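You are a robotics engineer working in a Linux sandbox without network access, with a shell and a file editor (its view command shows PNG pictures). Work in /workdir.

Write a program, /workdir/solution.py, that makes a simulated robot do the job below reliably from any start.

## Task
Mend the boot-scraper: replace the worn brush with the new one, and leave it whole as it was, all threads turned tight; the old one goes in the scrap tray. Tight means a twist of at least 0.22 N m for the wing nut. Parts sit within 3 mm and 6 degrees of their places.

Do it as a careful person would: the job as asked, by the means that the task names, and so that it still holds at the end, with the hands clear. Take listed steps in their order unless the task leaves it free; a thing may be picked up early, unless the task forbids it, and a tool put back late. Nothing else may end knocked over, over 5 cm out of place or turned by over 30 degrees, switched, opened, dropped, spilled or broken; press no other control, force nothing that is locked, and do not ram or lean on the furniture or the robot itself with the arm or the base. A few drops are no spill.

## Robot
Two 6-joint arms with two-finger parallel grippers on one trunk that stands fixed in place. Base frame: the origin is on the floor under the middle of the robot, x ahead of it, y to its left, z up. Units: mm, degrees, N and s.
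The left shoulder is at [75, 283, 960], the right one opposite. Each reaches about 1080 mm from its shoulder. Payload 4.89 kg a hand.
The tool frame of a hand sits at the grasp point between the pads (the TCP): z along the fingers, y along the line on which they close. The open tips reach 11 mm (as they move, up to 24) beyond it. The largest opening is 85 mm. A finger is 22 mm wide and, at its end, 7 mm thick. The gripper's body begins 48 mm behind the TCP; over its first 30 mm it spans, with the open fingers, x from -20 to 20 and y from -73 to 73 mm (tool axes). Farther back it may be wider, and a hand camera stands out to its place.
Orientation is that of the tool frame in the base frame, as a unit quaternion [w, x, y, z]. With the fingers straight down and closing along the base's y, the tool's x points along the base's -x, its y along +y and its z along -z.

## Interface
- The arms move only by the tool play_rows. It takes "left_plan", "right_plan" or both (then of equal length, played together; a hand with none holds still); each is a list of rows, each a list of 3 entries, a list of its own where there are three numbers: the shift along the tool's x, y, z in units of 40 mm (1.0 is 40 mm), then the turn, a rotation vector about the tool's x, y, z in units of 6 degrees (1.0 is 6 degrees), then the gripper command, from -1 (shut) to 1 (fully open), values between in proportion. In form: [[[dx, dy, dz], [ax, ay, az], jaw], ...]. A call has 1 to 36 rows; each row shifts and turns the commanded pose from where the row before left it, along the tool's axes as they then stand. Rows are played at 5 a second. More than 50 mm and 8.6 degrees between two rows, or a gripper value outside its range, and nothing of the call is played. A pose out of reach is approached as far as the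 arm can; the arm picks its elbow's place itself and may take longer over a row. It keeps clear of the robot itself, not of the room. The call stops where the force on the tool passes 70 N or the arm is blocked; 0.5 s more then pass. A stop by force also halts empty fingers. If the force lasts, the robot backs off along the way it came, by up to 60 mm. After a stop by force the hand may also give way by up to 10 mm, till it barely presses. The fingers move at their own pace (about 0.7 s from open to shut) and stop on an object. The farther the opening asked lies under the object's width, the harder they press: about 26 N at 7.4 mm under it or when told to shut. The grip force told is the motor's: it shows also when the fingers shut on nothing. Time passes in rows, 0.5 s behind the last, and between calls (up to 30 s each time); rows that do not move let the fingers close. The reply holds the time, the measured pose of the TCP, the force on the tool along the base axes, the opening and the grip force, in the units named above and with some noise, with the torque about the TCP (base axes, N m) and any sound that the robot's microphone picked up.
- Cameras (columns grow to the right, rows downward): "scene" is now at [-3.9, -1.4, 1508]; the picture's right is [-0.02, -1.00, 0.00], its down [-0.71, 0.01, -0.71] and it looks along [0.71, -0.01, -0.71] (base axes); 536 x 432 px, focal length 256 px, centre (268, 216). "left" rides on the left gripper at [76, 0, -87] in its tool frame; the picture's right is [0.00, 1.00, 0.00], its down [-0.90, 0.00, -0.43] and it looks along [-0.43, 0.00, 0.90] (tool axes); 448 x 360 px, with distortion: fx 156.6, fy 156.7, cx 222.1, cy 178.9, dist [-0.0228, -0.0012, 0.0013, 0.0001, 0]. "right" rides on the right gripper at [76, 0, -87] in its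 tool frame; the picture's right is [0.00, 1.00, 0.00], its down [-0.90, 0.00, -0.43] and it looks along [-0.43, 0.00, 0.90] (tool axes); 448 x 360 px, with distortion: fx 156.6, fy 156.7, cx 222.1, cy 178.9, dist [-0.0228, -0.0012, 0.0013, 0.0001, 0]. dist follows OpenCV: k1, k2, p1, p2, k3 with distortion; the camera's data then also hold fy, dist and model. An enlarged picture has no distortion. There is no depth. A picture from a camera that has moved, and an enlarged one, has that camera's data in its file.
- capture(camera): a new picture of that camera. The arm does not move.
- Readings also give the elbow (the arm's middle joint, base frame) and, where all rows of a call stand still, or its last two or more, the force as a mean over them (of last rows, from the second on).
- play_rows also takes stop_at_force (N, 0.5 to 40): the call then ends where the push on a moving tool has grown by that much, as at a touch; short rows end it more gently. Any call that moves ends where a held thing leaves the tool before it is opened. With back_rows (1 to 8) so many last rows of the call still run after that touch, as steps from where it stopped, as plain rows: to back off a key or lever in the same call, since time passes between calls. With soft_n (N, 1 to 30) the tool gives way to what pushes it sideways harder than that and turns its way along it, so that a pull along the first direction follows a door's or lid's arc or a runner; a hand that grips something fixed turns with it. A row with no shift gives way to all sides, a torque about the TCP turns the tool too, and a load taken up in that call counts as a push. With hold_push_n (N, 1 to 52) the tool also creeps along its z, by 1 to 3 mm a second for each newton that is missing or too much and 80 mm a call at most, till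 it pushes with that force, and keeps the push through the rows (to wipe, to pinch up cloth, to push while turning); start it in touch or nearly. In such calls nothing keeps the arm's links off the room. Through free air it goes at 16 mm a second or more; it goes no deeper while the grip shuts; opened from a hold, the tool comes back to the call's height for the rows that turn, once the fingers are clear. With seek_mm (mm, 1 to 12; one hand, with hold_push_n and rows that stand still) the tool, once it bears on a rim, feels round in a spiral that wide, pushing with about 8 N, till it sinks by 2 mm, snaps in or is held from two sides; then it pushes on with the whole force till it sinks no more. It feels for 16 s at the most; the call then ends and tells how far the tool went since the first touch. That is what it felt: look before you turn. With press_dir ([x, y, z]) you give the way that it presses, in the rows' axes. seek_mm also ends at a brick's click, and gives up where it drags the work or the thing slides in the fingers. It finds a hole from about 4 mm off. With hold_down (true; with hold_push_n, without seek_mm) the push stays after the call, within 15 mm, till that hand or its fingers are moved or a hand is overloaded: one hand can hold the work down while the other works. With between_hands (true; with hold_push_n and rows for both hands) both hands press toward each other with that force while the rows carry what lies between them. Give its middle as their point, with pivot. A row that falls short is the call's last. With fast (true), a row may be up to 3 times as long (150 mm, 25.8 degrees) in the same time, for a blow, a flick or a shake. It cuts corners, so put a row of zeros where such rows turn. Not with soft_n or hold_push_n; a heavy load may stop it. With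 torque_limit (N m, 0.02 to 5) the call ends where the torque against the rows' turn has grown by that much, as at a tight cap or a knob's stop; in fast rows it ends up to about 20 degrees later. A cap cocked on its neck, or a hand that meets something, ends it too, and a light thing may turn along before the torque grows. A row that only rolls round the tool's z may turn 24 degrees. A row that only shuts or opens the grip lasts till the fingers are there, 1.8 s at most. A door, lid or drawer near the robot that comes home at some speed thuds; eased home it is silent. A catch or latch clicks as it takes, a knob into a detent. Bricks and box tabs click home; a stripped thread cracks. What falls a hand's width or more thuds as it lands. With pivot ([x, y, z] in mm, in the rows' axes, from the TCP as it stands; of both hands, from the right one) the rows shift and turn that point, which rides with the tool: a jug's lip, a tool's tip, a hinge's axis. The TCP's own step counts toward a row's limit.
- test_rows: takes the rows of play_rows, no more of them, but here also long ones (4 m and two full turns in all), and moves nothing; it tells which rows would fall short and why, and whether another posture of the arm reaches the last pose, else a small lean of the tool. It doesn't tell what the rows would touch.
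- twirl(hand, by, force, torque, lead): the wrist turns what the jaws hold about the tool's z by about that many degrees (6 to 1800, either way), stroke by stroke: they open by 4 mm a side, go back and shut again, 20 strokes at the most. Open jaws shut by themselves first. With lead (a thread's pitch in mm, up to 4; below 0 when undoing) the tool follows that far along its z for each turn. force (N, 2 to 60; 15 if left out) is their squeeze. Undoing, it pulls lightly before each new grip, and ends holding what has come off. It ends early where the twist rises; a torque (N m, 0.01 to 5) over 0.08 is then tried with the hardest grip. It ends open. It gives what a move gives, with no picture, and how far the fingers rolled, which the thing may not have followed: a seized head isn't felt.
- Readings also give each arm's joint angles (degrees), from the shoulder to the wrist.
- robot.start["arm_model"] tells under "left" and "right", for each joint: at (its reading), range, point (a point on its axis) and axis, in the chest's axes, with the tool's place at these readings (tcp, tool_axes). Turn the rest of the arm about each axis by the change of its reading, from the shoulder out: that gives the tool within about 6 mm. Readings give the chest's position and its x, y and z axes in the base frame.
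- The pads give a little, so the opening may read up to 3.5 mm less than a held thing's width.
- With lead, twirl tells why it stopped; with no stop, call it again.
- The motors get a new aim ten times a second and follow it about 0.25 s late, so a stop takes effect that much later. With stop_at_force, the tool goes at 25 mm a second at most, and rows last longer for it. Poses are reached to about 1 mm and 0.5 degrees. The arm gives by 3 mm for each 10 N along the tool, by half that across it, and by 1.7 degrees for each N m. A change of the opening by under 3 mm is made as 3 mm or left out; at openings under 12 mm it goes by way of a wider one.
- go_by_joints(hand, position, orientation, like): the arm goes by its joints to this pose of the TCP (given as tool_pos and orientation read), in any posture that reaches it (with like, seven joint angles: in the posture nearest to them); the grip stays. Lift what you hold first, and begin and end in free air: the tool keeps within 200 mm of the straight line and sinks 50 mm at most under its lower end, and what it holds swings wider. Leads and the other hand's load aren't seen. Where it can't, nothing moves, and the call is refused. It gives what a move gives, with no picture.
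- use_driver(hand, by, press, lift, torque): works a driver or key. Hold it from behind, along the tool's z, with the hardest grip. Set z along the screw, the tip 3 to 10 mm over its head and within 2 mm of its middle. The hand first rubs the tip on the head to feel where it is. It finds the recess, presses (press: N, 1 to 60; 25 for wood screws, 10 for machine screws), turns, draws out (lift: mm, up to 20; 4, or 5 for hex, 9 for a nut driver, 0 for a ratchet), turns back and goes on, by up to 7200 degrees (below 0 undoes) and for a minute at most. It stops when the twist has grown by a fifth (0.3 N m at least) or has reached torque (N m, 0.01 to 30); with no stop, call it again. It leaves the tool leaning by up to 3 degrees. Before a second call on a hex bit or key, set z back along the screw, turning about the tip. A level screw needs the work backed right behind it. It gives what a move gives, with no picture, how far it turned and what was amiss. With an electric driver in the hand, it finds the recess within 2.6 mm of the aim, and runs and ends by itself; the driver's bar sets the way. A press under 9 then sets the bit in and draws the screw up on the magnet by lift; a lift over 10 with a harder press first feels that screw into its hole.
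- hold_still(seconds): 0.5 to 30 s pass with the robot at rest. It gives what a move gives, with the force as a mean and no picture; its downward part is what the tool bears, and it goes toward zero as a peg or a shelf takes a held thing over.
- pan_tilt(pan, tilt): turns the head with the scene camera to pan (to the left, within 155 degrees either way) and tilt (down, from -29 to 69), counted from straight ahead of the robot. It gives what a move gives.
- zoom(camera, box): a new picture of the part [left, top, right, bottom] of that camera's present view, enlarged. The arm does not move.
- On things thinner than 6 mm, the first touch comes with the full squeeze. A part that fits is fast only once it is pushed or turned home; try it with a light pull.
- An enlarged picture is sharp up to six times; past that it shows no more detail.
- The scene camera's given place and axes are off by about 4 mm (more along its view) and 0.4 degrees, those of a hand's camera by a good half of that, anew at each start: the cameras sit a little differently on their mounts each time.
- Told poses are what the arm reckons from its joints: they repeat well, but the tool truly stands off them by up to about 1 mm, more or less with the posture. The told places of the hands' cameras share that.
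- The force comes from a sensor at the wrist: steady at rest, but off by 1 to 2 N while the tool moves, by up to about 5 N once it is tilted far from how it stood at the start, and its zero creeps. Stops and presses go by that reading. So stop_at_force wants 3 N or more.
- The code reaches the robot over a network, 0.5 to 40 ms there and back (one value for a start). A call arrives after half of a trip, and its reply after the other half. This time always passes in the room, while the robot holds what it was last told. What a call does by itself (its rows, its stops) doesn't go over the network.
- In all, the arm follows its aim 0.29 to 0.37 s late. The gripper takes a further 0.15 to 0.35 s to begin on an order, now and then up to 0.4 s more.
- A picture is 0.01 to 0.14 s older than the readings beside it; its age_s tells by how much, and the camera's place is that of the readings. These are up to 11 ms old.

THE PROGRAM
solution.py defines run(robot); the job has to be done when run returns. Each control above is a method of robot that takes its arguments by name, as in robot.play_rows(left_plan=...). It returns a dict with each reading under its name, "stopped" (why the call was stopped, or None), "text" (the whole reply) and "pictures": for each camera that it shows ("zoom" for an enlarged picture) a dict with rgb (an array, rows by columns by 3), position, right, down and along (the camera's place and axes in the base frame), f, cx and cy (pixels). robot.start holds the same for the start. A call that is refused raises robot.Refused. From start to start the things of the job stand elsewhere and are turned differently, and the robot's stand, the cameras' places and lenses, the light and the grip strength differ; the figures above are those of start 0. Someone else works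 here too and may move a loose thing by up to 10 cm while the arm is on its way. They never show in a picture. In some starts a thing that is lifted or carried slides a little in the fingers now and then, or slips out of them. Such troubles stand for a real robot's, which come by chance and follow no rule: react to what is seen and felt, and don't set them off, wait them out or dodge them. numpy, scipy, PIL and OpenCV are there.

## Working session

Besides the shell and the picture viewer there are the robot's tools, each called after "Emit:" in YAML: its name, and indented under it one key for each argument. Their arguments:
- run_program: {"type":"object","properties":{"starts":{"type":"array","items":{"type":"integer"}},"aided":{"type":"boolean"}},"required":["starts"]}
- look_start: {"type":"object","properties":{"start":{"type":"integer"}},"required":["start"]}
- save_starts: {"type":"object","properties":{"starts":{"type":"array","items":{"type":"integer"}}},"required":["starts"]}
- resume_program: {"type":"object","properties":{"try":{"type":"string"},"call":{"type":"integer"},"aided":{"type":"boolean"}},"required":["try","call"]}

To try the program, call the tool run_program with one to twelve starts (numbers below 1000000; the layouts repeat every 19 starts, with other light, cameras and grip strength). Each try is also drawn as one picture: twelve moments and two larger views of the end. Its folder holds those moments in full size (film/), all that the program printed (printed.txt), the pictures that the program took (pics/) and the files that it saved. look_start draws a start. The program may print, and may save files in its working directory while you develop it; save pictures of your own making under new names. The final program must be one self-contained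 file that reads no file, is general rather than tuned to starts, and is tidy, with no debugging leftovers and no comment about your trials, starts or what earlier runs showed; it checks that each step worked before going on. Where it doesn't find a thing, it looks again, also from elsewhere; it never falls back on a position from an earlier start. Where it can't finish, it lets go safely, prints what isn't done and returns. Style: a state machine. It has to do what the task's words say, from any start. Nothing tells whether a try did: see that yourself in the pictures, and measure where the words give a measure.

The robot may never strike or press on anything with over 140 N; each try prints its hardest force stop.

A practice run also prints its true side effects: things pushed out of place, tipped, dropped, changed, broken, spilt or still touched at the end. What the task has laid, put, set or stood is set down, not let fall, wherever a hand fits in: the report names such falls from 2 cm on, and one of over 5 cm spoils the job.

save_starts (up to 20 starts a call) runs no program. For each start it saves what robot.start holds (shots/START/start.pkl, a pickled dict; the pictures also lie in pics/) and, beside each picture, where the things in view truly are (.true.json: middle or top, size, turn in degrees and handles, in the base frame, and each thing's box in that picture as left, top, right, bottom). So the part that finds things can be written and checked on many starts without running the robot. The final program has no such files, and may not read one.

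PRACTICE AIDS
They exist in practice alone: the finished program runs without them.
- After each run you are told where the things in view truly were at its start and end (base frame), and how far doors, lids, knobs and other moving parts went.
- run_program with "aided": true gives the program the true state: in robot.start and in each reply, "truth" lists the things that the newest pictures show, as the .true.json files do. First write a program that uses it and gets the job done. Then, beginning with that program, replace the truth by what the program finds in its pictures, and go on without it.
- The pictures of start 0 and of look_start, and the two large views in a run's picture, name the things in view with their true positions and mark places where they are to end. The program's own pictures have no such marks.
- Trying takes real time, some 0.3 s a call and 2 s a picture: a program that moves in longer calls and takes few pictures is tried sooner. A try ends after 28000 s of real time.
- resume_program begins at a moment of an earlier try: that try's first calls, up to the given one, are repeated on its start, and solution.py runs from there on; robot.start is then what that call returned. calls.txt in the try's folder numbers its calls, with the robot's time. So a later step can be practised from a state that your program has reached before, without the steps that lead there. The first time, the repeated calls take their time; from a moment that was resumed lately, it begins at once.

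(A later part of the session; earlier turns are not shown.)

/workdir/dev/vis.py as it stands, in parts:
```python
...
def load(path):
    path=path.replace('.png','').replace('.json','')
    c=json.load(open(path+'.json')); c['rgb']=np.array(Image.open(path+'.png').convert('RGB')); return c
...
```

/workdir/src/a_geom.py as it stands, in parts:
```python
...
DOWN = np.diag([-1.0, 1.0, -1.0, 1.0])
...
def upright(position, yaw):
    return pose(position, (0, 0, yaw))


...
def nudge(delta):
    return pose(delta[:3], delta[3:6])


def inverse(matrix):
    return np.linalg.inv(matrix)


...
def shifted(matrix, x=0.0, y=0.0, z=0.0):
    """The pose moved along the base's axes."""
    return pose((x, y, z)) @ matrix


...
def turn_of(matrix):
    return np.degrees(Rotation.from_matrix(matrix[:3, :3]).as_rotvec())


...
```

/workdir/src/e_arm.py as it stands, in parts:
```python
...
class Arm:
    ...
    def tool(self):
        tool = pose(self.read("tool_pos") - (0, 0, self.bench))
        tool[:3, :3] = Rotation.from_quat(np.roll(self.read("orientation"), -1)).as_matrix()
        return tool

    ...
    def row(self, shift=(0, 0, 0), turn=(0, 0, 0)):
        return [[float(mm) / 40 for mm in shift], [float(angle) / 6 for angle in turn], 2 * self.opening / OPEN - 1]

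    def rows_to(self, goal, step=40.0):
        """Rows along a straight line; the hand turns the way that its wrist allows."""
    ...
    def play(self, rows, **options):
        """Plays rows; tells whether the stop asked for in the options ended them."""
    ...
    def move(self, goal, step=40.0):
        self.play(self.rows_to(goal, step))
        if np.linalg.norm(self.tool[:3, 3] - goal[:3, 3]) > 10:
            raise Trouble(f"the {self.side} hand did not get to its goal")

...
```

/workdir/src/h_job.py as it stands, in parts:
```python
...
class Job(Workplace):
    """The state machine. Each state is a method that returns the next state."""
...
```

```bash
cd /workdir && cat dev/build.py dev/tail.py dev/x1.py dev/common.py dev/mont.py
```

```text
import sys,glob,pickle,base64,re
src=''.join(open(f).read() for f in sorted(glob.glob('/workdir/src/*.py')))
a=dict(x.split('=',1) for x in sys.argv[1:] if '=' in x)
if 'final' not in sys.argv:
    body=src.split('# ---- states')[1].split('# ---- helpers')[0]
    states=re.findall(r'    def (\w+)\(self\)',body)
    res=None
    if 'resume' in a:
        d,c=a['resume'].split(':'); f=glob.glob(f'/workdir/runs/{d}*/**/dev.pkl',recursive=True)[0]
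        res=base64.b64encode(pickle.load(open(f,'rb'))['snaps'][int(c)]).decode()
    src+=open('/workdir/dev/tail.py').read()+f'\nSTATES={states!r}\nRESUME={res!r}\nSTOP={a.get("stop")}\n'
    if 'extra' in a: src+=open(a['extra']).read()
open('/workdir/solution.py','w').write(src); compile(src,'s','exec'); print(len(src.split('\n')),'lines')


# ======== dev harness
import pickle, time, base64, io, traceback, os, zlib
np.set_printoptions(precision=2, suppress=True, linewidth=250)
_DEV = dict(calls=0, truth=[], pic=None, clock=0, fits=[], job=None)
def _p(at): return f"{at[:3,3]} yaw {yaw_of(at):.1f} tilt {tilt_of(at):.1f}"
class _Proxy:
    def __init__(s, r): s._r = r; s.start = r.start; s.Refused = r.Refused
    def __getattr__(s, name):
        f = getattr(s._r, name)
        def g(**k):
            r = f(**k); _DEV['calls'] += 1
            if r.get('truth'): _DEV['truth'] = r['truth']
            if name in ('capture', 'zoom'): _DEV['pic'] = _DEV['calls']
            elif name == 'play_rows':
                h = 'left' if 'left_plan' in k else 'right'; _DEV['clock'] = r['clock']
                o = {a: b for a, b in k.items() if not a.endswith('plan')}
                tx = [l[:130] for l in r['text'].split('\n') if not l.startswith(('left_', 'right_', 'chest', 'head', 'clock', 'stops so far', 'left joints', 'right joints'))]
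                q = r[h + '_orientation']; R = np.eye(4); R[:3, :3] = Rotation.from_quat(np.roll(q, -1)).as_matrix(); R = R @ DOWN
                print(f"  #{_DEV['calls']} t{r['clock']} {h[0]} n{len(k[h+'_plan'])} {o or ''} p{r[h+'_tool_pos']} y{yaw_of(R):.1f} l{tilt_of(R):.1f} F{r[h+'_ft_force']} T{r[h+'_ft_torque']} w{r[h+'_grip_width']} {tx or ''}")
            return r
        return g
_View0 = View.__init__
def _vi(s, picture, *a, **k):
    _View0(s, picture, *a, **k); s.pic = _DEV['pic']
View.__init__ = _vi
def _truth(at):
    best = None
    for t in _DEV['truth']:
        if 'centre' in t:
            d = np.hypot(*(np.array(t['centre'][:2]) - at[:2, 3])) + abs(t['foot_top_z'][0] - 740 - at[2, 3])
            if best is None or d < best[0]: best = (d, t)
    return f"| T {best[1]['name']} {best[1]['centre'][:2]} z{best[1]['foot_top_z'][0]-740} y{best[1]['yaw']} t{best[1]['tilt']}" if best and best[0] < 40 else ''
_fit0 = fit_edges
def fit_edges(shape, start, views, spread, *a, **k):
    at, q = _fit0(shape, start, views, spread, *a, **k)
    name = shape.name
    print(f"FIT pic{views[0].pic} {name} q{q:.2f} {_p(at)} {_truth(at)}" + (f" mount {views[0].mount}" if len(views) > 1 else ''))
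    v = views[0]
    _DEV['fits'].append(dict(pic=v.pic, name=name, start=start, at=at, q=q, told=v.told.copy(), mount=v.mount.copy(), blockers=v.blockers, args=_DEV.get('search')))
    return at, q
_search0 = search_edges
def search_edges(shape, start, view, ranges, axes=None):
    _DEV['search'] = (start, ranges, axes); return _search0(shape, start, view, ranges, axes)
def _named(n):
    f = globals()[n + '_shape']
    def g(*a):
        s = f(*a); s.name = n if not a else a[1]; return s
    globals()[n + '_shape'] = g
for _n in ('nut', 'block', 'brush', 'scraper', 'tray'): _named(_n)
STUD.name = 'stud'
_find0 = Plan.find
def _find(s, shape, *a):
    at, q = _find0(s, shape, *a); print(f"COL pic{s.view.pic} {shape.name} q{q:.2f} {at is not None and _p(at)} {at is not None and _truth(at)}"); return at, q
Plan.find = _find
def _snapshot(job, state):
    def sp(t): return {k: v for k, v in t.__dict__.items() if k in ('at', 'measured', 'where', 'in_hand', 'fits')}
    things = [job.scraper, job.tray, job.worn, job.new, *job.blocks.values(), *job.nuts.values()]
    return pickle.dumps(dict(state=state.__name__, calls=_DEV['calls'], left=len(job.agenda), things=[sp(t) for t in things],
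        arms=[dict(opening=a.opening, bench=a.bench, mount=a.mount.copy(), calibrated=a.calibrated, resting=a.resting, held=a.held and things.index(a.held)) if not a.held else dict(opening=a.opening, bench=a.bench, mount=a.mount.copy(), calibrated=a.calibrated, resting=a.resting, held=things.index(a.held)) for a in job.arms],
        start=_DEV['start']))
def _slim(start):
    s = {k: v for k, v in start.items() if k not in ('truth', 'text')}
    s['pictures'] = {c: {k: (np.zeros_like(v) if k == 'rgb' else v) for k, v in p.items()} for c, p in start['pictures'].items()}
    return zlib.compress(pickle.dumps(s))
def run(robot):
    px = _Proxy(robot); snaps = {}
    if RESUME:
        sn = pickle.loads(base64.b64decode(RESUME)); now = robot.start
        _DEV['start'] = sn['start']; px.start = pickle.loads(zlib.decompress(sn['start'])); job = Job(px)
        things = [job.scraper, job.tray, job.worn, job.new, *job.blocks.values(), *job.nuts.values()]
        for t, d in zip(things, sn['things']): t.__dict__.update(d)
        if 'left_tool_pos' not in now: now = robot.hold_still(seconds=0.5); sn['calls'] += 1
        for a, d in zip(job.arms, sn['arms']):
            a.mount[:] = d.pop('mount'); h = d.pop('held'); a.held = None if h is None else things[h]; a.__dict__.update(d); a.reading = now
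        job.agenda = job.agenda[len(job.agenda) - sn['left']:]; _DEV['calls'] = sn['calls']; first = sn['state']
    else:
        _DEV['start'] = _slim(robot.start); job = Job(px); first = 'survey'
    def traced(name):
        f = getattr(job, name)
        def g():
            print(f"STATE {name} call {_DEV['calls']} t{_DEV['clock']} {job.agenda[0][0].name + '>' + job.agenda[0][1] if job.agenda else ''} cpu {time.process_time():.0f}")
            snaps.setdefault(_DEV['calls'], _snapshot(job, g))
            if STOP and STOP(job, name): return None
            return f()
        g.__name__ = name; return g
    for name in STATES: setattr(job, name, traced(name))
    try: job.run(getattr(job, first))
    except Exception: print(traceback.format_exc())
    finally: pickle.dump(dict(fits=_DEV['fits'], snaps=snaps), open('dev.pkl', 'wb'))
def _probe(self):
    part, arm = self.part, self.arm
    self.look_at_load(part)
    part.where='hand'
    for dx,dy in ((0,0),(0.8,0),(1.4,0),(2,0),(2.6,0),(-0.8,0),(-1.4,0),(-2,0),(0,1),(0,1.8),(0,-1),(0,-1.8),(1.1,1.1),(3.4,0)):
        over=lambda: at_height(self.seat(part),STUD_TOP)@inverse(part.in_hand)
        self.look_at_stud(part.stud,arm,at_height(over(),arm.safe_height()))
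        arm.travel(shifted(over(),dx,dy,8)); self.look_at_load(part)
        arm.settle(shifted(over(),dx,dy,2))
        f0=arm.read('ft_force'); t0=arm.tool
        for dz in (7,7,7):
            hit=arm.feel(shifted(arm.tool,z=-dz),3)
            foot=arm.tool@part.in_hand
            print('PROBE',dx,dy,'hit',hit,'foot',foot[:3,3]-self.stud(part.stud)[:3,3],'dF',arm.read('ft_force')-f0)
            if hit: break
        arm.rise()
Job.lay_down=_probe
import sys,glob,json,time,pickle; sys.path.insert(0,'/workdir/dev')
from vis import load
from PIL import Image
exec(''.join(open(f).read() for f in sorted(glob.glob('/workdir/src/*.py'))))
np.set_printoptions(precision=2,suppress=True,linewidth=200)
def overlay(view,items,k=2,text=None):
    im=cv2.resize(view.rgb.astype(np.uint8),None,fx=k,fy=k,interpolation=cv2.INTER_CUBIC)
    for shape,at in items:
        pts,_=visible_edges(shape,at,view)
        for p in view.pixels(apply(at,pts)): cv2.circle(im,(int(((p[0]+.5)*k-.5)*16),int(((p[1]+.5)*k-.5)*16)),int(10*max(k,1.4)),(0,255,255),-1,cv2.LINE_AA,4)
    if text: cv2.putText(im,text,(3,14),0,.45,(255,255,0),1,cv2.LINE_AA)
    return im
def sheet(ims,cols,out='/workdir/pics/m.png'):
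    h=max(i.shape[0] for i in ims); w=max(i.shape[1] for i in ims)
    W=np.zeros((h*((len(ims)+cols-1)//cols),w*cols,3),np.uint8)
    for k,i in enumerate(ims): W[(k//cols)*h:(k//cols)*h+i.shape[0],(k%cols)*w:(k%cols)*w+i.shape[1]]=i
    Image.fromarray(W).save(out)
import sys
from PIL import Image, ImageDraw
out=sys.argv[1]; cols=int(sys.argv[2]); sc=float(sys.argv[3]); fs=sys.argv[4:]
ims=[Image.open(f).convert('RGB') for f in fs]
ims=[i.resize((int(i.width*sc),int(i.height*sc)),Image.LANCZOS) for i in ims]
w=max(i.width for i in ims);h=max(i.height for i in ims)
W=Image.new('RGB',(w*cols,h*((len(ims)+cols-1)//cols)))
for k,i in enumerate(ims):
    ImageDraw.Draw(i).text((3,3),'/'.join(fs[k].split('/')[-3:]).replace('pics/',''),fill=(255,255,0))
    W.paste(i,((k%cols)*w,(k//cols)*h))
W.save(out)
```

View /workdir/start0/pics/000_scene.png

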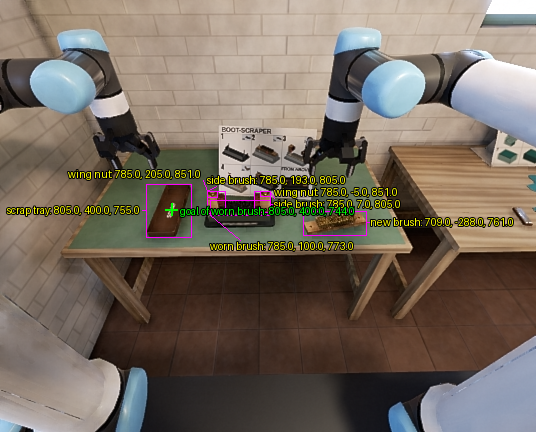

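```bash
cd /workdir && ls runs/012_start0 runs/012_start0/film; ls runs/012_start0/pics | wc -l; cat shots/0/pics/*scene*.true.json | python3 -c "
import json,sys
d=json.load(sys.stdin)
for t in (d if isinstance(d,list) else d.get('things',d)): print(t)
" | cut -c1-400
```

```text
runs/012_start0:
calls.txt
dev.pkl
film
film.png
pics
printed.txt
solution.py

runs/012_start0/film:
00_0s.png
01_23s.png
02_58s.png
03_80s.png
04_103s.png
05_149s.png
06_188s.png
07_261s.png
08_328s.png
09_406s.png
10_524s.png
11_556s.png
160
{'name': 'new brush', 'centre': [709.0, -288.0, 761.0], 'size': [250.0, 54.0, 42.0], 'yaw': 103.0, 'tilt': 0, 'foot_top_z': [740.0, 782.0], 'box': [303, 211, 366, 235]}
{'name': 'side brush', 'centre': [785.0, 193.0, 805.0], 'size': [63.0, 54.0, 70.0], 'yaw': -90.0, 'tilt': 0, 'foot_top_z': [770.0, 840.0], 'box': [207, 191, 225, 213]}
{'name': 'side brush', 'centre': [785.0, 7.0, 805.0], 'size': [63.0, 54.0, 70.0], 'yaw': 90.0, 'tilt': 0, 'foot_top_z': [770.0, 840.0], 'box': [254, 191, 270, 212]}
{'name': 'wing nut', 'centre': [785.0, 205.0, 851.0], 'size': [40.0, 16.0, 22.0], 'yaw': -90.0, 'tilt': 0, 'foot_top_z': [840.0, 862.0], 'box': [207, 191, 217, 197]}
{'name': 'wing nut', 'centre': [785.0, -5.0, 851.0], 'size': [40.0, 16.0, 22.0], 'yaw': -90.0, 'tilt': 0, 'foot_top_z': [840.0, 862.0], 'box': [260, 191, 270, 196]}
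{'name': 'worn brush', 'centre': [785.0, 100.0, 773.0], 'size': [250.0, 54.0, 42.0], 'yaw': -90.0, 'tilt': 0, 'foot_top_z': [752.0, 794.0], 'box': [210, 200, 270, 215]}
{'name': 'boots scrap', 'top': [805.0, 400.0, 744.0], 'size': [294.0, 104.0], 'yaw': 0.0}
{'name': 'scrap tray', 'centre': [805.0, 400.0, 755.0], 'size': [300.0, 110.0, 30.0], 'yaw': 0.0, 'tilt': 0, 'foot_top_z': [740.0, 770.0], 'box': [146, 184, 191, 237]}
```

```bash
cd /workdir && grep -n -E 'STATE|PROBE|FIT' runs/013_start0/printed.txt | cut -c1-200 | head -70
```

```text
1:STATE choose call 183 t0 right side brush>bench cpu 1
2:STATE lay_down call 183 t0 right side brush>bench cpu 1
3:FIT pic184 block q0.78 [785.07  -4.54 114.09] yaw 90.0 tilt 0.5 | T side brush [785.0, 7.0] z114.0 y90.0 t0
5:FIT pic186 stud q0.55 [785.26  -4.48 106.5 ] yaw 0.1 tilt 0.0 
7:FIT pic188 block q0.83 [785.08  -4.54 115.01] yaw 90.0 tilt 0.1 | T side brush [785.0, 7.0] z115.0 y90.0 t1
14:PROBE 0 0 hit False foot [ 0.14 -0.14 -5.39] dF [-0.2 -0.2 -0.8]
16:PROBE 0 0 hit False foot [  0.54  -0.14 -11.89] dF [ 0.4  0.4 -0.6]
18:PROBE 0 0 hit False foot [  0.34  -0.14 -19.09] dF [-0.1  0.5  0.1]
21:FIT pic199 stud q0.57 [784.94  -4.56 106.5 ] yaw 0.1 tilt 0.0 
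23:FIT pic201 block q0.79 [785.73  -4.28 114.48] yaw 90.0 tilt 0.0 | T side brush [786.0, 7.0] z114.0 y90.0 t0
26:PROBE 0.8 0 hit False foot [ 0.79  0.28 -4.92] dF [0.7 1.  0.7]
28:PROBE 0.8 0 hit False foot [  1.09   0.48 -11.92] dF [0.7 0.3 0.8]
30:PROBE 0.8 0 hit False foot [  1.09   0.08 -19.22] dF [ 1.  -0.2  1.1]
33:FIT pic208 stud q0.56 [785.52  -4.5  106.5 ] yaw 0.1 tilt 0.0 
35:FIT pic210 block q0.36 [786.47 -10.02 111.46] yaw 90.2 tilt 4.2 | T side brush [786.0, 5.0] z105.0 y90.0 t7
36:FIT pic210 block q0.80 [786.51 -10.18 110.05] yaw 90.1 tilt 7.3 | T side brush [786.0, 5.0] z105.0 y90.0 t7
43:PROBE 1.4 0 hit False foot [ 0.84  0.22 -4.81] dF [0.5 0.7 0.5]
45:PROBE 1.4 0 hit True foot [  0.94   0.42 -10.41] dF [0.6 1.  3.1]
48:FIT pic220 stud q0.60 [785.61  -4.52 106.5 ] yaw 0.1 tilt 0.0 
50:FIT pic222 block q0.81 [788.04  -4.86 114.72] yaw 89.9 tilt 0.1 | T side brush [788.0, 6.0] z115.0 y90.0 t0
57:PROBE 2 0 hit True foot [1.96 0.46 0.61] dF [0.4 0.  1.8]
60:FIT pic231 stud q0.61 [785.16  -4.87 106.5 ] yaw 0.1 tilt 0.0 
62:FIT pic233 block q0.80 [788.28  -4.53 114.1 ] yaw 90.0 tilt 0.0 | T side brush [788.0, 7.0] z114.0 y90.0 t0
69:PROBE 2.6 0 hit True foot [2.   0.61 0.02] dF [ 1.   0.1 -1.2]
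72:FIT pic242 stud q0.58 [785.55  -4.82 106.5 ] yaw 0.1 tilt 0.0 
74:FIT pic244 block q0.83 [784.46  -4.96 113.72] yaw 90.1 tilt 0.2 | T side brush [784.0, 6.0] z114.0 y90.0 t1
81:PROBE -0.8 0 hit False foot [-1.18 -0.41 -5.29] dF [-0.7 -0.5  1. ]
83:PROBE -0.8 0 hit False foot [ -0.78  -0.21 -11.89] dF [-0.4 -1.4 -0.2]
85:PROBE -0.8 0 hit False foot [ -0.78   0.09 -19.19] dF [-0.5 -1.7  0.6]
88:FIT pic255 stud q0.59 [785.42  -4.67 106.5 ] yaw 0.1 tilt 0.0 
90:FIT pic257 block q0.81 [783.17  -3.41 114.96] yaw 90.1 tilt 0.2 | T side brush [783.0, 8.0] z115.0 y90.0 t1
97:PROBE -1.4 0 hit False foot [-1.25 -0.26 -4.68] dF [0.1 0.1 0.2]
99:PROBE -1.4 0 hit False foot [ -1.35  -0.26 -10.68] dF [ 0.3 -0.2  0.7]
101:PROBE -1.4 0 hit True foot [ -1.35  -0.26 -10.68] dF [-0.3 -0.4  1.1]
104:FIT pic268 stud q0.58 [785.23  -4.64 106.5 ] yaw 0.1 tilt 0.0 
106:FIT pic270 block q0.78 [783.82  -4.45 114.89] yaw 90.0 tilt 0.2 | T side brush [784.0, 7.0] z115.0 y90.0 t1
112:PROBE -2 0 hit True foot [-2.21  0.21  0.18] dF [0.8 0.  2. ]
115:FIT pic278 stud q0.57 [785.38  -4.95 106.5 ] yaw 0.1 tilt 0.0 
117:FIT pic280 block q0.80 [785.35  -4.39 114.96] yaw 90.1 tilt 0.2 | T side brush [785.0, 7.0] z115.0 y90.0 t1
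124:PROBE 0 1 hit False foot [-0.74  0.37 -5.14] dF [-0.1  0.6 -0.4]
126:PROBE 0 1 hit False foot [ -0.54   0.27 -12.14] dF [-0.1 -1.1 -1.1]
128:PROBE 0 1 hit False foot [ -0.64   0.87 -18.54] dF [ 0.3 -0.3 -1.3]
131:FIT pic291 stud q0.59 [785.33  -4.78 106.5 ] yaw 0.1 tilt 0.0 
133:FIT pic293 block q0.81 [785.26  -2.83 114.37] yaw 90.5 tilt 0.2 | T side brush [785.0, 9.0] z114.0 y91.0 t0
140:PROBE 0 1.8 hit True foot [-0.12  1.66  0.46] dF [0.  0.2 2. ]
143:FIT pic302 stud q0.63 [785.13  -4.84 106.5 ] yaw 0.1 tilt 0.0 
145:FIT pic304 block q0.83 [784.66  -6.18 114.7 ] yaw 90.0 tilt 0.2 | T side brush [784.0, 5.0] z114.0 y90.0 t1
152:PROBE 0 -1 hit False foot [-0.58 -0.03 -5.1 ] dF [ 0.   0.  -0.2]
154:PROBE 0 -1 hit False foot [ -0.18  -0.03 -12.1 ] dF [ 0.1  0.1 -0.1]
156:PROBE 0 -1 hit False foot [ -0.38   0.37 -19.2 ] dF [-0.4  0.3 -0.5]
159:FIT pic315 stud q0.57 [785.27  -4.83 106.5 ] yaw 0.1 tilt 0.0 
161:FIT pic317 block q0.83 [784.73  -6.83 114.54] yaw 90.0 tilt 0.1 | T side brush [785.0, 4.0] z115.0 y90.0 t1
164:PROBE 0 -1.8 hit False foot [-0.03 -1.3  -5.96] dF [0.6 0.9 0.6]
166:PROBE 0 -1.8 hit False foot [  0.46  -1.2  -12.57] dF [ 0.3 -0.4  0.8]
168:PROBE 0 -1.8 hit False foot [  0.46  -1.2  -19.77] dF [-0.3  0.2  0.3]
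171:FIT pic324 stud q0.57 [785.53  -4.58 106.5 ] yaw 0.1 tilt 0.0 
173:FIT pic326 block q0.80 [786.43  -4.38 114.72] yaw 90.1 tilt 0.1 | T side brush [786.0, 7.0] z114.0 y90.0 t1
180:PROBE 1.1 1.1 hit True foot [1.58 1.62 0.41] dF [0.4 0.  1.5]
183:FIT pic335 stud q0.57 [785.38  -4.47 106.5 ] yaw 0.1 tilt 0.0 
185:FIT pic337 block q0.83 [788.55  -4.39 114.76] yaw 90.0 tilt 0.2 | T side brush [788.0, 7.0] z115.0 y90.0 t1
192:PROBE 3.4 0 hit True foot [ 3.66 -0.85  0.63] dF [ 0.5 -0.1  2.1]
```

```bash
cd /workdir && sed -n '6,19p;36,46p;50,57p' runs/013_start0/printed.txt | cut -c1-210; grep -n 'STATE' runs/012_start0/printed.txt | cut -c1-100
```

```text
  #187 t313.4 r n3  p[784.7, -5.2, 913.2] y90.0 l0.3 F[-0.3, 1.6, -1.0] T[-0.22, -0.01, 0.0] w54.1 
FIT pic188 block q0.83 [785.08  -4.54 115.01] yaw 90.0 tilt 0.1 | T side brush [785.0, 7.0] z115.0 y90.0 t1
  #189 t314.2 r n1  p[785.3, -5.0, 906.6] y90.5 l0.2 F[-0.5, 0.9, -1.6] T[-0.12, -0.07, 0.01] w54.1 
  #190 t315.0 r n1  p[785.4, -5.1, 906.0] y90.0 l0.2 F[-0.1, 0.9, -1.5] T[-0.14, 0.0, 0.01] w54.1 
  #191 t315.9 r n1  p[784.4, -5.2, 907.3] y90.0 l0.2 F[-0.4, 0.8, -2.4] T[-0.11, -0.06, 0.0] w54.1 
  #192 t316.7 r n1  p[784.3, -5.3, 906.8] y90.0 l0.7 F[-0.7, 1.1, -2.1] T[-0.15, -0.11, -0.01] w54.1 
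  #193 t317.5 r n1  p[785.4, -5.1, 906.8] y90.5 l0.2 F[-0.3, 0.2, -1.1] T[-0.04, -0.04, -0.01] w54.1 
  #194 t319.5 r n7 {'stop_at_force': 3} p[785.1, -5.2, 899.3] y90.5 l0.3 F[-0.5, 0.0, -1.9] T[-0.01, -0.05, 0.02] w54.1 
PROBE 0 0 hit False foot [ 0.14 -0.14 -5.39] dF [-0.2 -0.2 -0.8]
  #195 t321.5 r n7 {'stop_at_force': 3} p[785.5, -5.2, 892.8] y90.5 l0.3 F[0.1, 0.6, -1.7] T[-0.09, 0.0, 0.03] w54.1 
PROBE 0 0 hit False foot [  0.54  -0.14 -11.89] dF [ 0.4  0.4 -0.6]
  #196 t323.6 r n7 {'stop_at_force': 3} p[785.3, -5.2, 885.6] y90.5 l0.3 F[-0.4, 0.7, -1.0] T[-0.09, -0.05, 0.02] w54.1 
PROBE 0 0 hit False foot [  0.34  -0.14 -19.09] dF [-0.1  0.5  0.1]
  #197 t324.6 r n2  p[785.4, -5.1, 912.9] y90.5 l0.3 F[-0.9, 0.8, -1.7] T[-0.12, -0.12, -0.03] w54.1 
FIT pic210 block q0.80 [786.51 -10.18 110.05] yaw 90.1 tilt 7.3 | T side brush [786.0, 5.0] z105.0 y90.0 t7
  #211 t338.4 r n1  p[787.3, -7.1, 911.5] y90.1 l7.6 F[-1.1, 1.2, -1.7] T[-0.16, -0.16, -0.02] w54.1 
  #212 t339.3 r n1  p[786.3, -8.6, 912.2] y90.1 l7.6 F[-0.3, 1.1, -2.0] T[-0.11, -0.05, -0.03] w54.1 
  #213 t340.1 r n1  p[786.4, -8.6, 910.1] y90.1 l7.1 F[-0.6, 0.6, -1.0] T[-0.08, -0.08, -0.02] w54.1 
  #214 t340.9 r n1  p[786.5, -7.4, 912.1] y90.1 l7.6 F[0.1, 0.8, -1.6] T[-0.11, 0.02, -0.02] w54.1 
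  #215 t341.7 r n1  p[786.5, -8.5, 911.4] y90.1 l7.6 F[-0.7, 0.3, -2.1] T[-0.01, -0.1, -0.03] w54.1 
  #216 t343.8 r n7 {'stop_at_force': 3} p[786.3, -8.0, 904.7] y90.6 l7.6 F[-0.2, 1.0, -1.6] T[-0.14, 0.02, 0.01] w54.1 
PROBE 1.4 0 hit False foot [ 0.84  0.22 -4.81] dF [0.5 0.7 0.5]
  #217 t346.0 r n7 {'stop_at_force': 3} p[786.4, -7.8, 899.1] y90.6 l7.6 F[-0.1, 1.3, 1.0] T[-0.2, -0.04, -0.01] w54.1 ["stopped in row 7 (right hand): the force on the tool changed by as much as was asked; the
PROBE 1.4 0 hit True foot [  0.94   0.42 -10.41] dF [0.6 1.  3.1]
  #218 t346.8 r n1  p[786.1, -8.0, 917.4] y90.6 l7.6 F[0.0, 0.6, -2.0] T[-0.06, -0.01, -0.03] w54.1 
FIT pic222 block q0.81 [788.04  -4.86 114.72] yaw 89.9 tilt 0.1 | T side brush [788.0, 6.0] z115.0 y90.0 t0
  #223 t350.1 r n1  p[787.0, -7.5, 911.7] y89.9 l7.6 F[-0.4, 0.7, -1.3] T[-0.1, -0.03, -0.01] w54.1 
  #224 t351.0 r n1  p[787.0, -7.6, 912.2] y90.6 l7.6 F[-0.2, 0.6, -1.5] T[-0.08, -0.02, 0.0] w54.1 
  #225 t351.8 r n1  p[787.8, -8.7, 911.1] y90.0 l7.5 F[-0.9, 1.1, -1.4] T[-0.17, -0.12, -0.01] w54.1 
  #226 t352.6 r n1  p[787.1, -7.3, 911.9] y90.0 l8.0 F[-1.4, 0.2, -1.9] T[-0.03, -0.21, -0.05] w54.1 
  #227 t353.4 r n1  p[787.0, -7.2, 911.1] y90.6 l7.5 F[-0.7, 0.2, -2.0] T[-0.01, -0.1, -0.02] w54.1 
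  #228 t354.9 r n7 {'stop_at_force': 3} p[787.3, -7.1, 910.3] y90.6 l7.5 F[-0.3, 0.2, -0.2] T[0.0, -0.02, -0.02] w54.1 ["stopped in row 5 (right hand): the force on the tool changed by as much as was asked; the
PROBE 2 0 hit True foot [1.96 0.46 0.61] dF [0.4 0.  1.8]
1:STATE survey call 0 t0 left wing nut>bench cpu 0
8:STATE choose call 4 t3.6 left wing nut>bench cpu 2
9:STATE learn_camera call 4 t3.6 left wing nut>bench cpu 2
28:STATE choose call 19 t27.6 left wing nut>bench cpu 3
29:STATE reach_nut call 19 t27.6 left wing nut>bench cpu 3
36:STATE unscrew call 25 t34.2 left wing nut>bench cpu 4
91:STATE choose call 79 t132.4 left wing nut>bench cpu 5
92:STATE lay_down call 79 t132.4 left wing nut>bench cpu 5
97:STATE recover call 83 t135.9 left wing nut>bench cpu 5
100:STATE choose call 85 t138.6 left wing nut>bench cpu 5
102:STATE learn_camera call 86 t141.6 right wing nut>bench cpu 5
119:STATE choose call 99 t166.5 right wing nut>bench cpu 6
120:STATE reach_nut call 99 t166.5 right wing nut>bench cpu 6
127:STATE unscrew call 105 t177.2 right wing nut>bench cpu 7
182:STATE choose call 159 t276.2 right wing nut>bench cpu 7
183:STATE lay_down call 159 t276.2 right wing nut>bench cpu 7
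197:STATE choose call 173 t293.2 right wing nut>bench cpu 8
198:STATE pick_up call 173 t293.2 right side brush>bench cpu 8
209:STATE choose call 183 t310.8 right side brush>bench cpu 8
210:STATE lay_down call 183 t310.8 right side brush>bench cpu 8
222:STATE choose call 195 t322.6 right side brush>bench cpu 8
225:STATE pick_up call 197 t326.5 left side brush>bench cpu 8
235:STATE choose call 206 t342.7 left side brush>bench cpu 8
236:STATE lay_down call 206 t342.7 left side brush>bench cpu 8
248:STATE choose call 218 t354.1 left side brush>bench cpu 9
249:STATE pick_up call 218 t354.1 worn brush>tray cpu 9
266:STATE choose call 234 t378.5 worn brush>tray cpu 9
267:STATE lay_down call 234 t378.5 worn brush>tray cpu 9
281:STATE choose call 247 t396.1 worn brush>tray cpu 9
283:STATE pick_up call 248 t398.8 new brush>seat cpu 9
295:STATE choose call 259 t416.3 new brush>seat cpu 10
296:STATE put_on call 259 t416.3 new brush>seat cpu 10
307:STATE slide_down call 269 t427.5 new brush>seat cpu 10
310:STATE recover call 270 t429.8 new brush>seat cpu 10
312:STATE choose call 271 t431.1 new brush>seat cpu 10
313:STATE put_on call 271 t431.1 new brush>seat cpu 10
321:STATE slide_down call 278 t438.8 new brush>seat cpu 10
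326:STATE recover call 281 t444.2 new brush>seat cpu 10
328:STATE choose call 282 t446.4 new brush>seat cpu 10
329:STATE put_on call 282 t446.4 new brush>seat cpu 10
341:STATE slide_down call 293 t457.8 new brush>seat cpu 10
346:STATE recover call 296 t463.5 new brush>seat cpu 10
348:STATE choose call 297 t464.7 new brush>seat cpu 10
349:STATE put_on call 297 t464.7 new brush>seat cpu 10
362:STATE slide_down call 309 t477.3 new brush>seat cpu 11
367:STATE recover call 312 t482.4 new brush>seat cpu 11
369:STATE choose call 313 t484.4 new brush>seat cpu 11
370:STATE put_on call 313 t484.4 new brush>seat cpu 11
394:STATE recover call 336 t515.0 new brush>seat cpu 12
396:STATE choose call 337 t515.8 new brush>seat cpu 12
397:STATE put_on call 337 t515.8 new brush>seat cpu 12
417:STATE give_up call 356 t539.5 new brush>seat cpu 14
```

```bash
cd /workdir && sed -n '185,192p' runs/012_start0/calls.txt | cut -c1-250; cat > dev/x2.py <<'E'
def _probe(self):
    part, arm = self.part, self.arm
    arm.move(shifted(arm.tool,z=25))
    t0=arm.tool
    def log(tag,cmd):
        d=inverse(t0)@arm.tool
        print('PROBE',tag,'cmd',np.round(cmd,2),'got',d[:3,3],turn_of(d),'J',arm.reading[arm.side+'_joint angles'])
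    cmd=np.zeros(6)
    for k in range(3):
        arm.play([arm.row()]); log('still',cmd)
    for ax,st in ((0,.4),(1,.4),(5,.2),(4,.2)):
        for s in [1]*4+[-1]*8+[1]*4:
            d=np.zeros(6); d[ax]=s*st; cmd+=d
            arm.play([arm.row(d[:3],d[3:])]); log(ax,cmd)
    for k in range(6):
        d=np.zeros(6); d[2]=2; cmd+=d
        arm.play([arm.row(d[:3],d[3:])]); log('z',cmd)
Job.lay_down=_probe
E
python3 dev/build.py resume=012:183 extra=dev/x2.py
```

```text
185 312.3 s play_rows
186 312.3 s capture
187 313.8 s play_rows
188 313.8 s zoom
189 315.2 s play_rows
190 316.9 s play_rows
191 319.4 s play_rows
192 320.6 s play_rows
1456 lines
```

Emit:
resume_program:
  try: "012_start0"
  call: 183

```text
start 0: the program ran to its end; ended at 372 s after 74 calls; force stops 0; side effects: boots side1 is still touched; picture: runs/014_start0/film.png
truly, at the start (base frame, mm): new brush middle [709.0, -288.0, 761.0], turned 103.0 degrees; side brush middle [785.0, 193.0, 805.0], turned -90.0 degrees; side brush middle [785.0, 7.0, 805.0], turned 90.0 degrees; wing nut middle [785.0, 205.0, 851.0], turned -90.0 degrees; wing nut middle [785.0, -5.0, 851.0], turned -90.0 degrees; worn brush middle [785.0, 100.0, 773.0], turned -90.0 degrees; boots scrap top [805.0, 400.0, 744.0], turned 0.0 degrees; scrap tray middle [805.0, 400.0, 755.0], turned 0.0 degrees
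truly, at the end (base frame, mm): new brush middle [709.0, -288.0, 761.0], turned 103.0 degrees; side brush middle [785.0, 194.0, 805.0], turned -90.0 degrees; side brush middle [786.0, 7.0, 903.0], turned 90.0 degrees; wing nut middle [601.0, 222.0, 747.0], turned 156.0 degrees; wing nut middle [647.0, -87.0, 751.0], turned 89.0 degrees; worn brush middle [785.0, 100.0, 773.0], turned -90.0 degrees; boots scrap top [805.0, 400.0, 744.0], turned 0.0 degrees; boot-scraper base middle [772.0, 100.0, 793.0], turned -90.0 degrees; leaflet middle [981.0, -13.0, 873.0], turned -96.0 degrees; scrap tray middle [805.0, 400.0, 755.0], turned 0.0 degrees
 p[785.2, -4.7, 937.4] y90.0 l0.7 F[0.2, 1.5, -1.5] T[-0.19, 0.03, -0.01] w54.1 
PROBE 4 cmd [-0.  -0.   0.   0.  -0.8 -0. ] got [ 0.3 -0.3  0.7] [-0.16 -0.97 -0.  ] J [20.4, 52.0, 0.0, 44.1, 96.0, 89.3, -69.7]
  #248 t364.3 r n1  p[785.2, -4.7, 937.2] y90.0 l0.7 F[0.2, 1.5, -1.6] T[-0.19, 0.04, -0.01] w54.1 
PROBE 4 cmd [-0.  -0.   0.   0.  -0.6 -0. ] got [ 0.29 -0.3   0.9 ] [-0.16 -0.97 -0.  ] J [20.4, 52.0, 0.0, 44.1, 96.0, 89.3, -69.7]
  #249 t365.2 r n1  p[785.4, -4.6, 937.6] y90.0 l0.4 F[0.1, 1.4, -1.4] T[-0.18, 0.02, -0.02] w54.1 
PROBE 4 cmd [-0.  -0.   0.   0.  -0.4 -0. ] got [ 0.2 -0.5  0.5] [-0.24 -0.41 -0.  ] J [20.5, 52.3, 0.0, 43.6, 95.5, 89.8, -69.5]
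  #250 t366.0 r n1  p[785.5, -4.6, 937.4] y90.0 l0.4 F[0.2, 1.8, -1.6] T[-0.24, 0.02, -0.02] w54.1 
PROBE 4 cmd [-0.  -0.   0.   0.  -0.2 -0. ] got [ 0.2 -0.6  0.7] [-0.24 -0.41 -0.  ] J [20.5, 52.3, 0.0, 43.6, 95.6, 89.8, -69.5]
  #251 t366.8 r n1  p[785.5, -4.7, 937.2] y90.0 l0.5 F[-0.6, 1.3, -1.6] T[-0.17, -0.07, -0.01] w54.1 
PROBE 4 cmd [-0. -0.  0.  0. -0. -0.] got [ 0.29 -0.6   0.9 ] [-0.16  0.   -0.  ] J [20.6, 52.5, 0.0, 43.1, 95.2, 90.3, -69.4]
  #252 t367.6 r n1  p[785.3, -4.5, 935.6] y90.0 l0.6 F[-0.4, 1.5, -1.2] T[-0.21, -0.04, 0.01] w54.1 
PROBE z cmd [-0. -0.  2.  0. -0. -0.] got [ 0.09 -0.41  2.5 ] [-0.24  0.08 -0.  ] J [20.6, 52.5, 0.0, 43.3, 95.4, 90.3, -69.4]
  #253 t368.5 r n1  p[785.6, -4.6, 933.7] y90.0 l0.6 F[-0.5, 0.7, -1.8] T[-0.1, -0.08, 0.01] w54.1 
PROBE z cmd [-0. -0.  4.  0. -0. -0.] got [ 0.18 -0.71  4.4 ] [-0.24  0.08 -0.  ] J [20.6, 52.6, 0.0, 43.5, 95.6, 90.3, -69.4]
  #254 t369.3 r n1  p[785.6, -4.6, 931.5] y90.0 l0.6 F[-0.9, 1.1, -1.4] T[-0.14, -0.13, 0.02] w54.1 
PROBE z cmd [-0. -0.  6.  0. -0. -0.] got [ 0.16 -0.72  6.6 ] [-0.24  0.08 -0.  ] J [20.6, 52.7, 0.0, 43.7, 95.9, 90.3, -69.4]
  #255 t370.1 r n1  p[785.7, -4.7, 929.9] y90.0 l0.6 F[-0.1, 1.7, -1.6] T[-0.24, -0.02, 0.01] w54.1 
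PROBE z cmd [-0. -0.  8.  0. -0. -0.] got [ 0.25 -0.82  8.2 ] [-0.24  0.08 -0.  ] J [20.6, 52.7, 0.0, 43.9, 96.1, 90.3, -69.4]
  #256 t370.9 r n1  p[785.5, -4.9, 927.1] y90.0 l0.6 F[-0.5, 1.1, -1.9] T[-0.17, -0.06, 0.02] w54.1 
PROBE z cmd [-0. -0. 10.  0. -0. -0.] got [ 0.44 -0.63 11.  ] [-0.24  0.08 -0.  ] J [20.6, 52.8, 0.0, 44.1, 96.4, 90.3, -69.4]
  #257 t371.8 r n1  p[785.6, -4.7, 925.6] y90.0 l0.6 F[-0.1, 1.3, -1.2] T[-0.19, -0.03, 0.01] w54.1 
PROBE z cmd [-0. -0. 12.  0. -0. -0.] got [ 0.23 -0.74 12.5 ] [-0.24  0.08 -0.  ] J [20.6, 52.8, 0.0, 44.3, 96.6, 90.3, -69.4]
```

```bash
cd /workdir && grep PROBE runs/014_start0/printed.txt | sed 's/PROBE //; s/  */ /g; s/-0\. /0 /g; s/ 0\. / 0 /g' | cut -c1-150 | head -52
```

```text
still cmd [0. 0 0. 0 0. 0.] got [ 0.1 -0.1 0.5] [-0.16 0 0 ] J [20.6, 52.3, 0.0, 43.5, 95.4, 90.1, -69.4]
still cmd [0. 0 0. 0 0. 0.] got [ 0.1 0 0.4] [-0.16 0 0 ] J [20.6, 52.3, 0.0, 43.5, 95.4, 90.1, -69.4]
still cmd [0. 0 0. 0 0. 0.] got [ 0.1 0 0.5] [-0.16 0 0 ] J [20.6, 52.3, 0.0, 43.5, 95.4, 90.1, -69.4]
0 cmd [0.4 0 0. 0 0. 0 ] got [ 0.1 0 0.5] [-0.16 0 0 ] J [20.6, 52.3, 0.0, 43.5, 95.4, 90.1, -69.4]
0 cmd [0.8 0 0. 0 0. 0 ] got [1.29 0.2 1.01] [-0.16 0 0 ] J [20.6, 52.2, 0.0, 43.7, 95.6, 90.1, -69.5]
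0 cmd [1.2 0 0. 0 0. 0 ] got [1.29 0.2 1.01] [-0.16 0 0 ] J [20.6, 52.2, 0.0, 43.7, 95.6, 90.1, -69.5]
0 cmd [1.6 0 0. 0 0. 0 ] got [1.29 0.2 1.01] [-0.16 0 0 ] J [20.6, 52.2, 0.0, 43.7, 95.6, 90.1, -69.5]
0 cmd [1.2 0 0. 0 0. 0 ] got [1.29 0.2 1.01] [-0.16 0 0 ] J [20.6, 52.2, 0.0, 43.7, 95.6, 90.1, -69.5]
0 cmd [0.8 0 0. 0 0. 0 ] got [1.29 0.2 1.01] [-0.16 0 0 ] J [20.6, 52.2, 0.0, 43.7, 95.6, 90.1, -69.5]
0 cmd [0.4 0 0. 0 0. 0 ] got [1.29 0.2 1.01] [-0.16 0 0 ] J [20.6, 52.2, 0.0, 43.7, 95.6, 90.1, -69.5]
0 cmd [0. 0 0. 0 0. 0.] got [ 0.3 0 0.6] [-0.16 0 0 ] J [20.6, 52.3, 0.0, 43.5, 95.4, 90.1, -69.4]
0 cmd [-0.4 0 0. 0 0. 0 ] got [ 0.3 0 0.6] [-0.16 0 0 ] J [20.6, 52.3, 0.0, 43.5, 95.4, 90.1, -69.4]
0 cmd [-0.8 0 0. 0 0. 0 ] got [-0.9 0.1 0.7] [-0.16 0 0 ] J [20.7, 52.4, 0.0, 43.3, 95.3, 90.1, -69.3]
0 cmd [-1.2 0 0. 0 0. 0 ] got [-0.8 0.1 0.6] [-0.16 0 0 ] J [20.7, 52.4, 0.0, 43.3, 95.4, 90.1, -69.3]
0 cmd [-1.6 0 0. 0 0. 0 ] got [-0.9 0.1 0.7] [-0.16 0 0 ] J [20.7, 52.4, 0.0, 43.3, 95.4, 90.1, -69.3]
0 cmd [-1.2 0 0. 0 0. 0 ] got [-0.8 0.1 0.7] [-0.16 0 0 ] J [20.7, 52.4, 0.0, 43.3, 95.4, 90.1, -69.3]
0 cmd [-0.8 0 0. 0 0. 0 ] got [-0.9 0.1 0.7] [-0.16 0 0 ] J [20.7, 52.4, 0.0, 43.3, 95.4, 90.1, -69.3]
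0 cmd [-0.4 0 0. 0 0. 0 ] got [-0.8 0.1 0.6] [-0.16 0 0 ] J [20.7, 52.4, 0.0, 43.3, 95.3, 90.1, -69.3]
0 cmd [0 0 0. 0 0. 0.] got [ 0.29 -0.1 1. ] [-0.16 0 0 ] J [20.6, 52.3, 0.0, 43.5, 95.5, 90.1, -69.4]
1 cmd [0 0.4 0 0. 0 0. ] got [ 0.3 -0.1 0.6] [-0.16 0 0 ] J [20.6, 52.3, 0.0, 43.5, 95.4, 90.1, -69.4]
1 cmd [0 0.8 0 0. 0 0. ] got [ 0.3 -0.1 0.6] [-0.16 0 0 ] J [20.6, 52.3, 0.0, 43.5, 95.4, 90.1, -69.4]
1 cmd [0 1.2 0 0. 0 0. ] got [0.19 0.9 1.1 ] [-0.16 0 0 ] J [20.6, 52.2, 0.0, 43.8, 95.6, 90.1, -69.4]
1 cmd [0 1.6 0 0. 0 0. ] got [0.2 0.9 0.6] [-0.16 0 0 ] J [20.6, 52.2, 0.0, 43.8, 95.5, 90.1, -69.4]
1 cmd [0 1.2 0 0. 0 0. ] got [0.2 0.9 0.6] [-0.16 0 0 ] J [20.6, 52.2, 0.0, 43.8, 95.5, 90.1, -69.4]
1 cmd [0 0.8 0 0. 0 0. ] got [0.2 0.9 0.6] [-0.16 0 0 ] J [20.6, 52.2, 0.0, 43.8, 95.5, 90.1, -69.4]
1 cmd [0 0.4 0 0. 0 0. ] got [ 0.29 -0.1 1. ] [-0.16 0 0 ] J [20.6, 52.3, 0.0, 43.5, 95.4, 90.1, -69.4]
1 cmd [0 0 0. 0 0. 0.] got [ 0.29 0 0.9 ] [-0.16 0 0 ] J [20.6, 52.3, 0.0, 43.5, 95.4, 90.1, -69.4]
1 cmd [0 -0.4 0 0. 0 0. ] got [ 0.2 -0.4 0.5] [-0.16 0 0 ] J [20.6, 52.4, 0.0, 43.3, 95.4, 90.1, -69.4]
1 cmd [0 -0.8 0 0. 0 0. ] got [ 0.2 -1.1 0.6] [-0.16 0 0 ] J [20.6, 52.5, 0.0, 43.2, 95.3, 90.1, -69.4]
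1 cmd [0 -1.2 0 0. 0 0. ] got [ 0.2 -1.1 0.6] [-0.16 0 0 ] J [20.6, 52.5, 0.0, 43.2, 95.3, 90.1, -69.4]
1 cmd [0 -1.6 0 0. 0 0. ] got [ 0.29 -1.9 1.1 ] [-0.16 0 0 ] J [20.6, 52.7, 0.0, 42.9, 95.2, 90.1, -69.4]
1 cmd [0 -1.2 0 0. 0 0. ] got [ 0.19 -1.9 1. ] [-0.16 0 0 ] J [20.6, 52.7, 0.0, 42.9, 95.2, 90.1, -69.4]
1 cmd [0 -0.8 0 0. 0 0. ] got [ 0.2 -1. 0.2] [-0.16 0 0 ] J [20.6, 52.5, 0.0, 43.1, 95.2, 90.1, -69.4]
1 cmd [0 -0.4 0 0. 0 0. ] got [ 0.2 -1. 0.3] [-0.16 0 0 ] J [20.6, 52.5, 0.0, 43.1, 95.2, 90.1, -69.4]
1 cmd [0 0 0 0. 0 0.] got [ 0.1 -0.1 0.7] [-0.16 0 0 ] J [20.6, 52.3, 0.0, 43.5, 95.5, 90.1, -69.4]
5 cmd [0 0 0 0. 0 0.2] got [ 0.1 0 0.7] [-0.16 0 0 ] J [20.6, 52.3, 0.0, 43.5, 95.4, 90.1, -69.4]
5 cmd [0 0 0 0. 0 0.4] got [ 0.1 -0.1 0.5] [-0.16 0 0.49] J [20.6, 52.3, 0.0, 43.4, 95.4, 90.1, -68.9]
5 cmd [0 0 0 0. 0 0.6] got [ 0.1 -0.1 0.7] [-0.16 0 0.49] J [20.6, 52.3, 0.0, 43.5, 95.4, 90.1, -68.9]
5 cmd [0 0 0 0. 0 0.8] got [ 0.1 -0.1 0.6] [-0.16 0 0.49] J [20.6, 52.3, 0.0, 43.4, 95.4, 90.1, -68.9]
5 cmd [0 0 0 0. 0 0.6] got [ 0.1 -0.1 0.6] [-0.16 0 0.49] J [20.6, 52.3, 0.0, 43.4, 95.4, 90.1, -68.9]
5 cmd [0 0 0 0. 0 0.4] got [ 0.1 -0.1 0.6] [-0.16 0 0.49] J [20.6, 52.3, 0.0, 43.4, 95.4, 90.1, -68.9]
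5 cmd [0 0 0 0. 0 0.2] got [ 0.1 -0.1 0.7] [-0.16 0 0.49] J [20.6, 52.3, 0.0, 43.4, 95.4, 90.1, -68.9]
5 cmd [0 0 0 0. 0 0.] got [ 0.2 -0.1 0.6] [-0.16 0 0 ] J [20.6, 52.4, 0.0, 43.4, 95.4, 90.2, -69.4]
5 cmd [0 0 0 0. 0 -0.2] got [ 0.2 -0.2 0.4] [-0.16 0 0 ] J [20.6, 52.4, 0.0, 43.4, 95.3, 90.2, -69.4]
5 cmd [0 0 0 0. 0 -0.4] got [ 0.2 -0.2 0.8] [-0.16 0 -0.49] J [20.6, 52.4, 0.0, 43.4, 95.4, 90.2, -69.9]
5 cmd [0 0 0 0. 0 -0.6] got [ 0.2 -0.2 0.8] [-0.16 0 -0.49] J [20.6, 52.4, 0.0, 43.4, 95.4, 90.2, -69.9]
5 cmd [0 0 0 0. 0 -0.8] got [ 0.2 -0.2 0.8] [-0.16 0 -0.49] J [20.6, 52.4, 0.0, 43.4, 95.4, 90.2, -69.9]
5 cmd [0 0 0 0. 0 -0.6] got [ 0.2 -0.2 0.8] [-0.16 0 -0.49] J [20.6, 52.4, 0.0, 43.4, 95.4, 90.2, -69.9]
5 cmd [0 0 0 0. 0 -0.4] got [ 0.2 -0.2 0.8] [-0.16 0 -0.49] J [20.6, 52.4, 0.0, 43.4, 95.4, 90.2, -69.9]
5 cmd [0 0 0 0. 0 -0.2] got [ 0.2 -0.2 0.8] [-0.16 0 -0.49] J [20.6, 52.4, 0.0, 43.4, 95.4, 90.2, -69.9]
5 cmd [0 0 0 0. 0 -0.] got [ 0.2 -0.2 0.6] [-0.16 0 0 ] J [20.6, 52.4, 0.0, 43.3, 95.3, 90.2, -69.4]
4 cmd [0 0 0 0. 0.2 0 ] got [ 0.1 -0.2 0.7] [-0.16 0 0 ] J [20.6, 52.4, 0.0, 43.4, 95.3, 90.2, -69.4]
```

```bash
cd /workdir && cat > dev/x2.py <<'E'
def _probe(self):
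    part, arm = self.part, self.arm
    arm.move(shifted(arm.tool,z=25))
    t0=upright(arm.tool[:3,3],90)@DOWN
    rng=np.random.default_rng(1)
    def err(goal):
        d=inverse(goal)@arm.tool
        return ' '.join(f'{v:5.2f}' for v in (*d[:3,3],*turn_of(d)))
    for mode in 'ABC':
        for k in range(5):
            goal=t0@nudge(rng.uniform(-1,1,6)*(8,8,3,1,1,3))
            arm.move(shifted(goal,z=9)); out=[err(shifted(goal,z=9))]
            for j in (2,1,0):
                if mode=='A':
                    g=shifted(goal,z=3*j); arm.move(g)
                else:
                    g=goal; off=nudge((0,0,-3,0,0,0) if mode=='B' else (0,0,-3,0,0,1.5))
                    rows=arm.rows_to(g@off); back=inverse(off)
                    arm.play(rows+[arm.row(back[:3,3],turn_of(back))])
                out.append(err(g))
            print('PROBE',mode,' | '.join(out))
Job.lay_down=_probe
E
python3 dev/build.py resume=012:183 extra=dev/x2.py; sed -i 's/^def _p(at)/import builtins\n_LOG = []\ndef print(*a): _LOG.append(" ".join(str(x) for x in a))\ndef _p(at)/; s/    finally: pickle.dump(dict(fits=_DEV\[.fits.\], snaps=snaps), open(.dev.pkl., .wb.))/    finally:\n        pickle.dump(dict(fits=_DEV["fits"], snaps=snaps), open("dev.pkl", "wb")); open("log.txt", "w").write("\\n".join(_LOG) + "\\n")\n        builtins.print("\\n".join([l for l in _LOG if not l.startswith(("  #", "FIT", "COL", "STATE", "PROBE"))][-12:]))/' dev/tail.py; tail -5 dev/tail.py; python3 dev/build.py resume=012:183 extra=dev/x2.py
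```

```text
1460 lines
    try: job.run(getattr(job, first))
    except Exception: print(traceback.format_exc())
    finally:
        pickle.dump(dict(fits=_DEV["fits"], snaps=snaps), open("dev.pkl", "wb")); open("log.txt", "w").write("\n".join(_LOG) + "\n")
        builtins.print("\n".join([l for l in _LOG if not l.startswith(("  #", "FIT", "COL", "STATE", "PROBE"))][-12:]))
1465 lines
```

Emit:
resume_program:
  try: "012_start0"
  call: 183

```text
start 0: the program ran to its end; ended at 367 s after 61 calls; force stops 0; side effects: boots side1 is still touched; picture: runs/015_start0/film.png
truly, at the start (base frame, mm): new brush middle [709.0, -288.0, 761.0], turned 103.0 degrees; side brush middle [785.0, 193.0, 805.0], turned -90.0 degrees; side brush middle [785.0, 7.0, 805.0], turned 90.0 degrees; wing nut middle [785.0, 205.0, 851.0], turned -90.0 degrees; wing nut middle [785.0, -5.0, 851.0], turned -90.0 degrees; worn brush middle [785.0, 100.0, 773.0], turned -90.0 degrees; boots scrap top [805.0, 400.0, 744.0], turned 0.0 degrees; scrap tray middle [805.0, 400.0, 755.0], turned 0.0 degrees
truly, at the end (base frame, mm): new brush middle [709.0, -288.0, 761.0], turned 103.0 degrees; side brush middle [785.0, 194.0, 805.0], turned -90.0 degrees; side brush middle [792.0, 3.0, 913.0], turned 91.0 degrees; wing nut middle [601.0, 222.0, 747.0], turned 156.0 degrees; wing nut middle [647.0, -87.0, 751.0], turned 89.0 degrees; worn brush middle [785.0, 100.0, 773.0], turned -90.0 degrees; boots scrap top [805.0, 400.0, 744.0], turned 0.0 degrees; leaflet middle [981.0, -13.0, 873.0], turned -96.0 degrees; boot-scraper base middle [772.0, 100.0, 793.0], turned -90.0 degrees
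```

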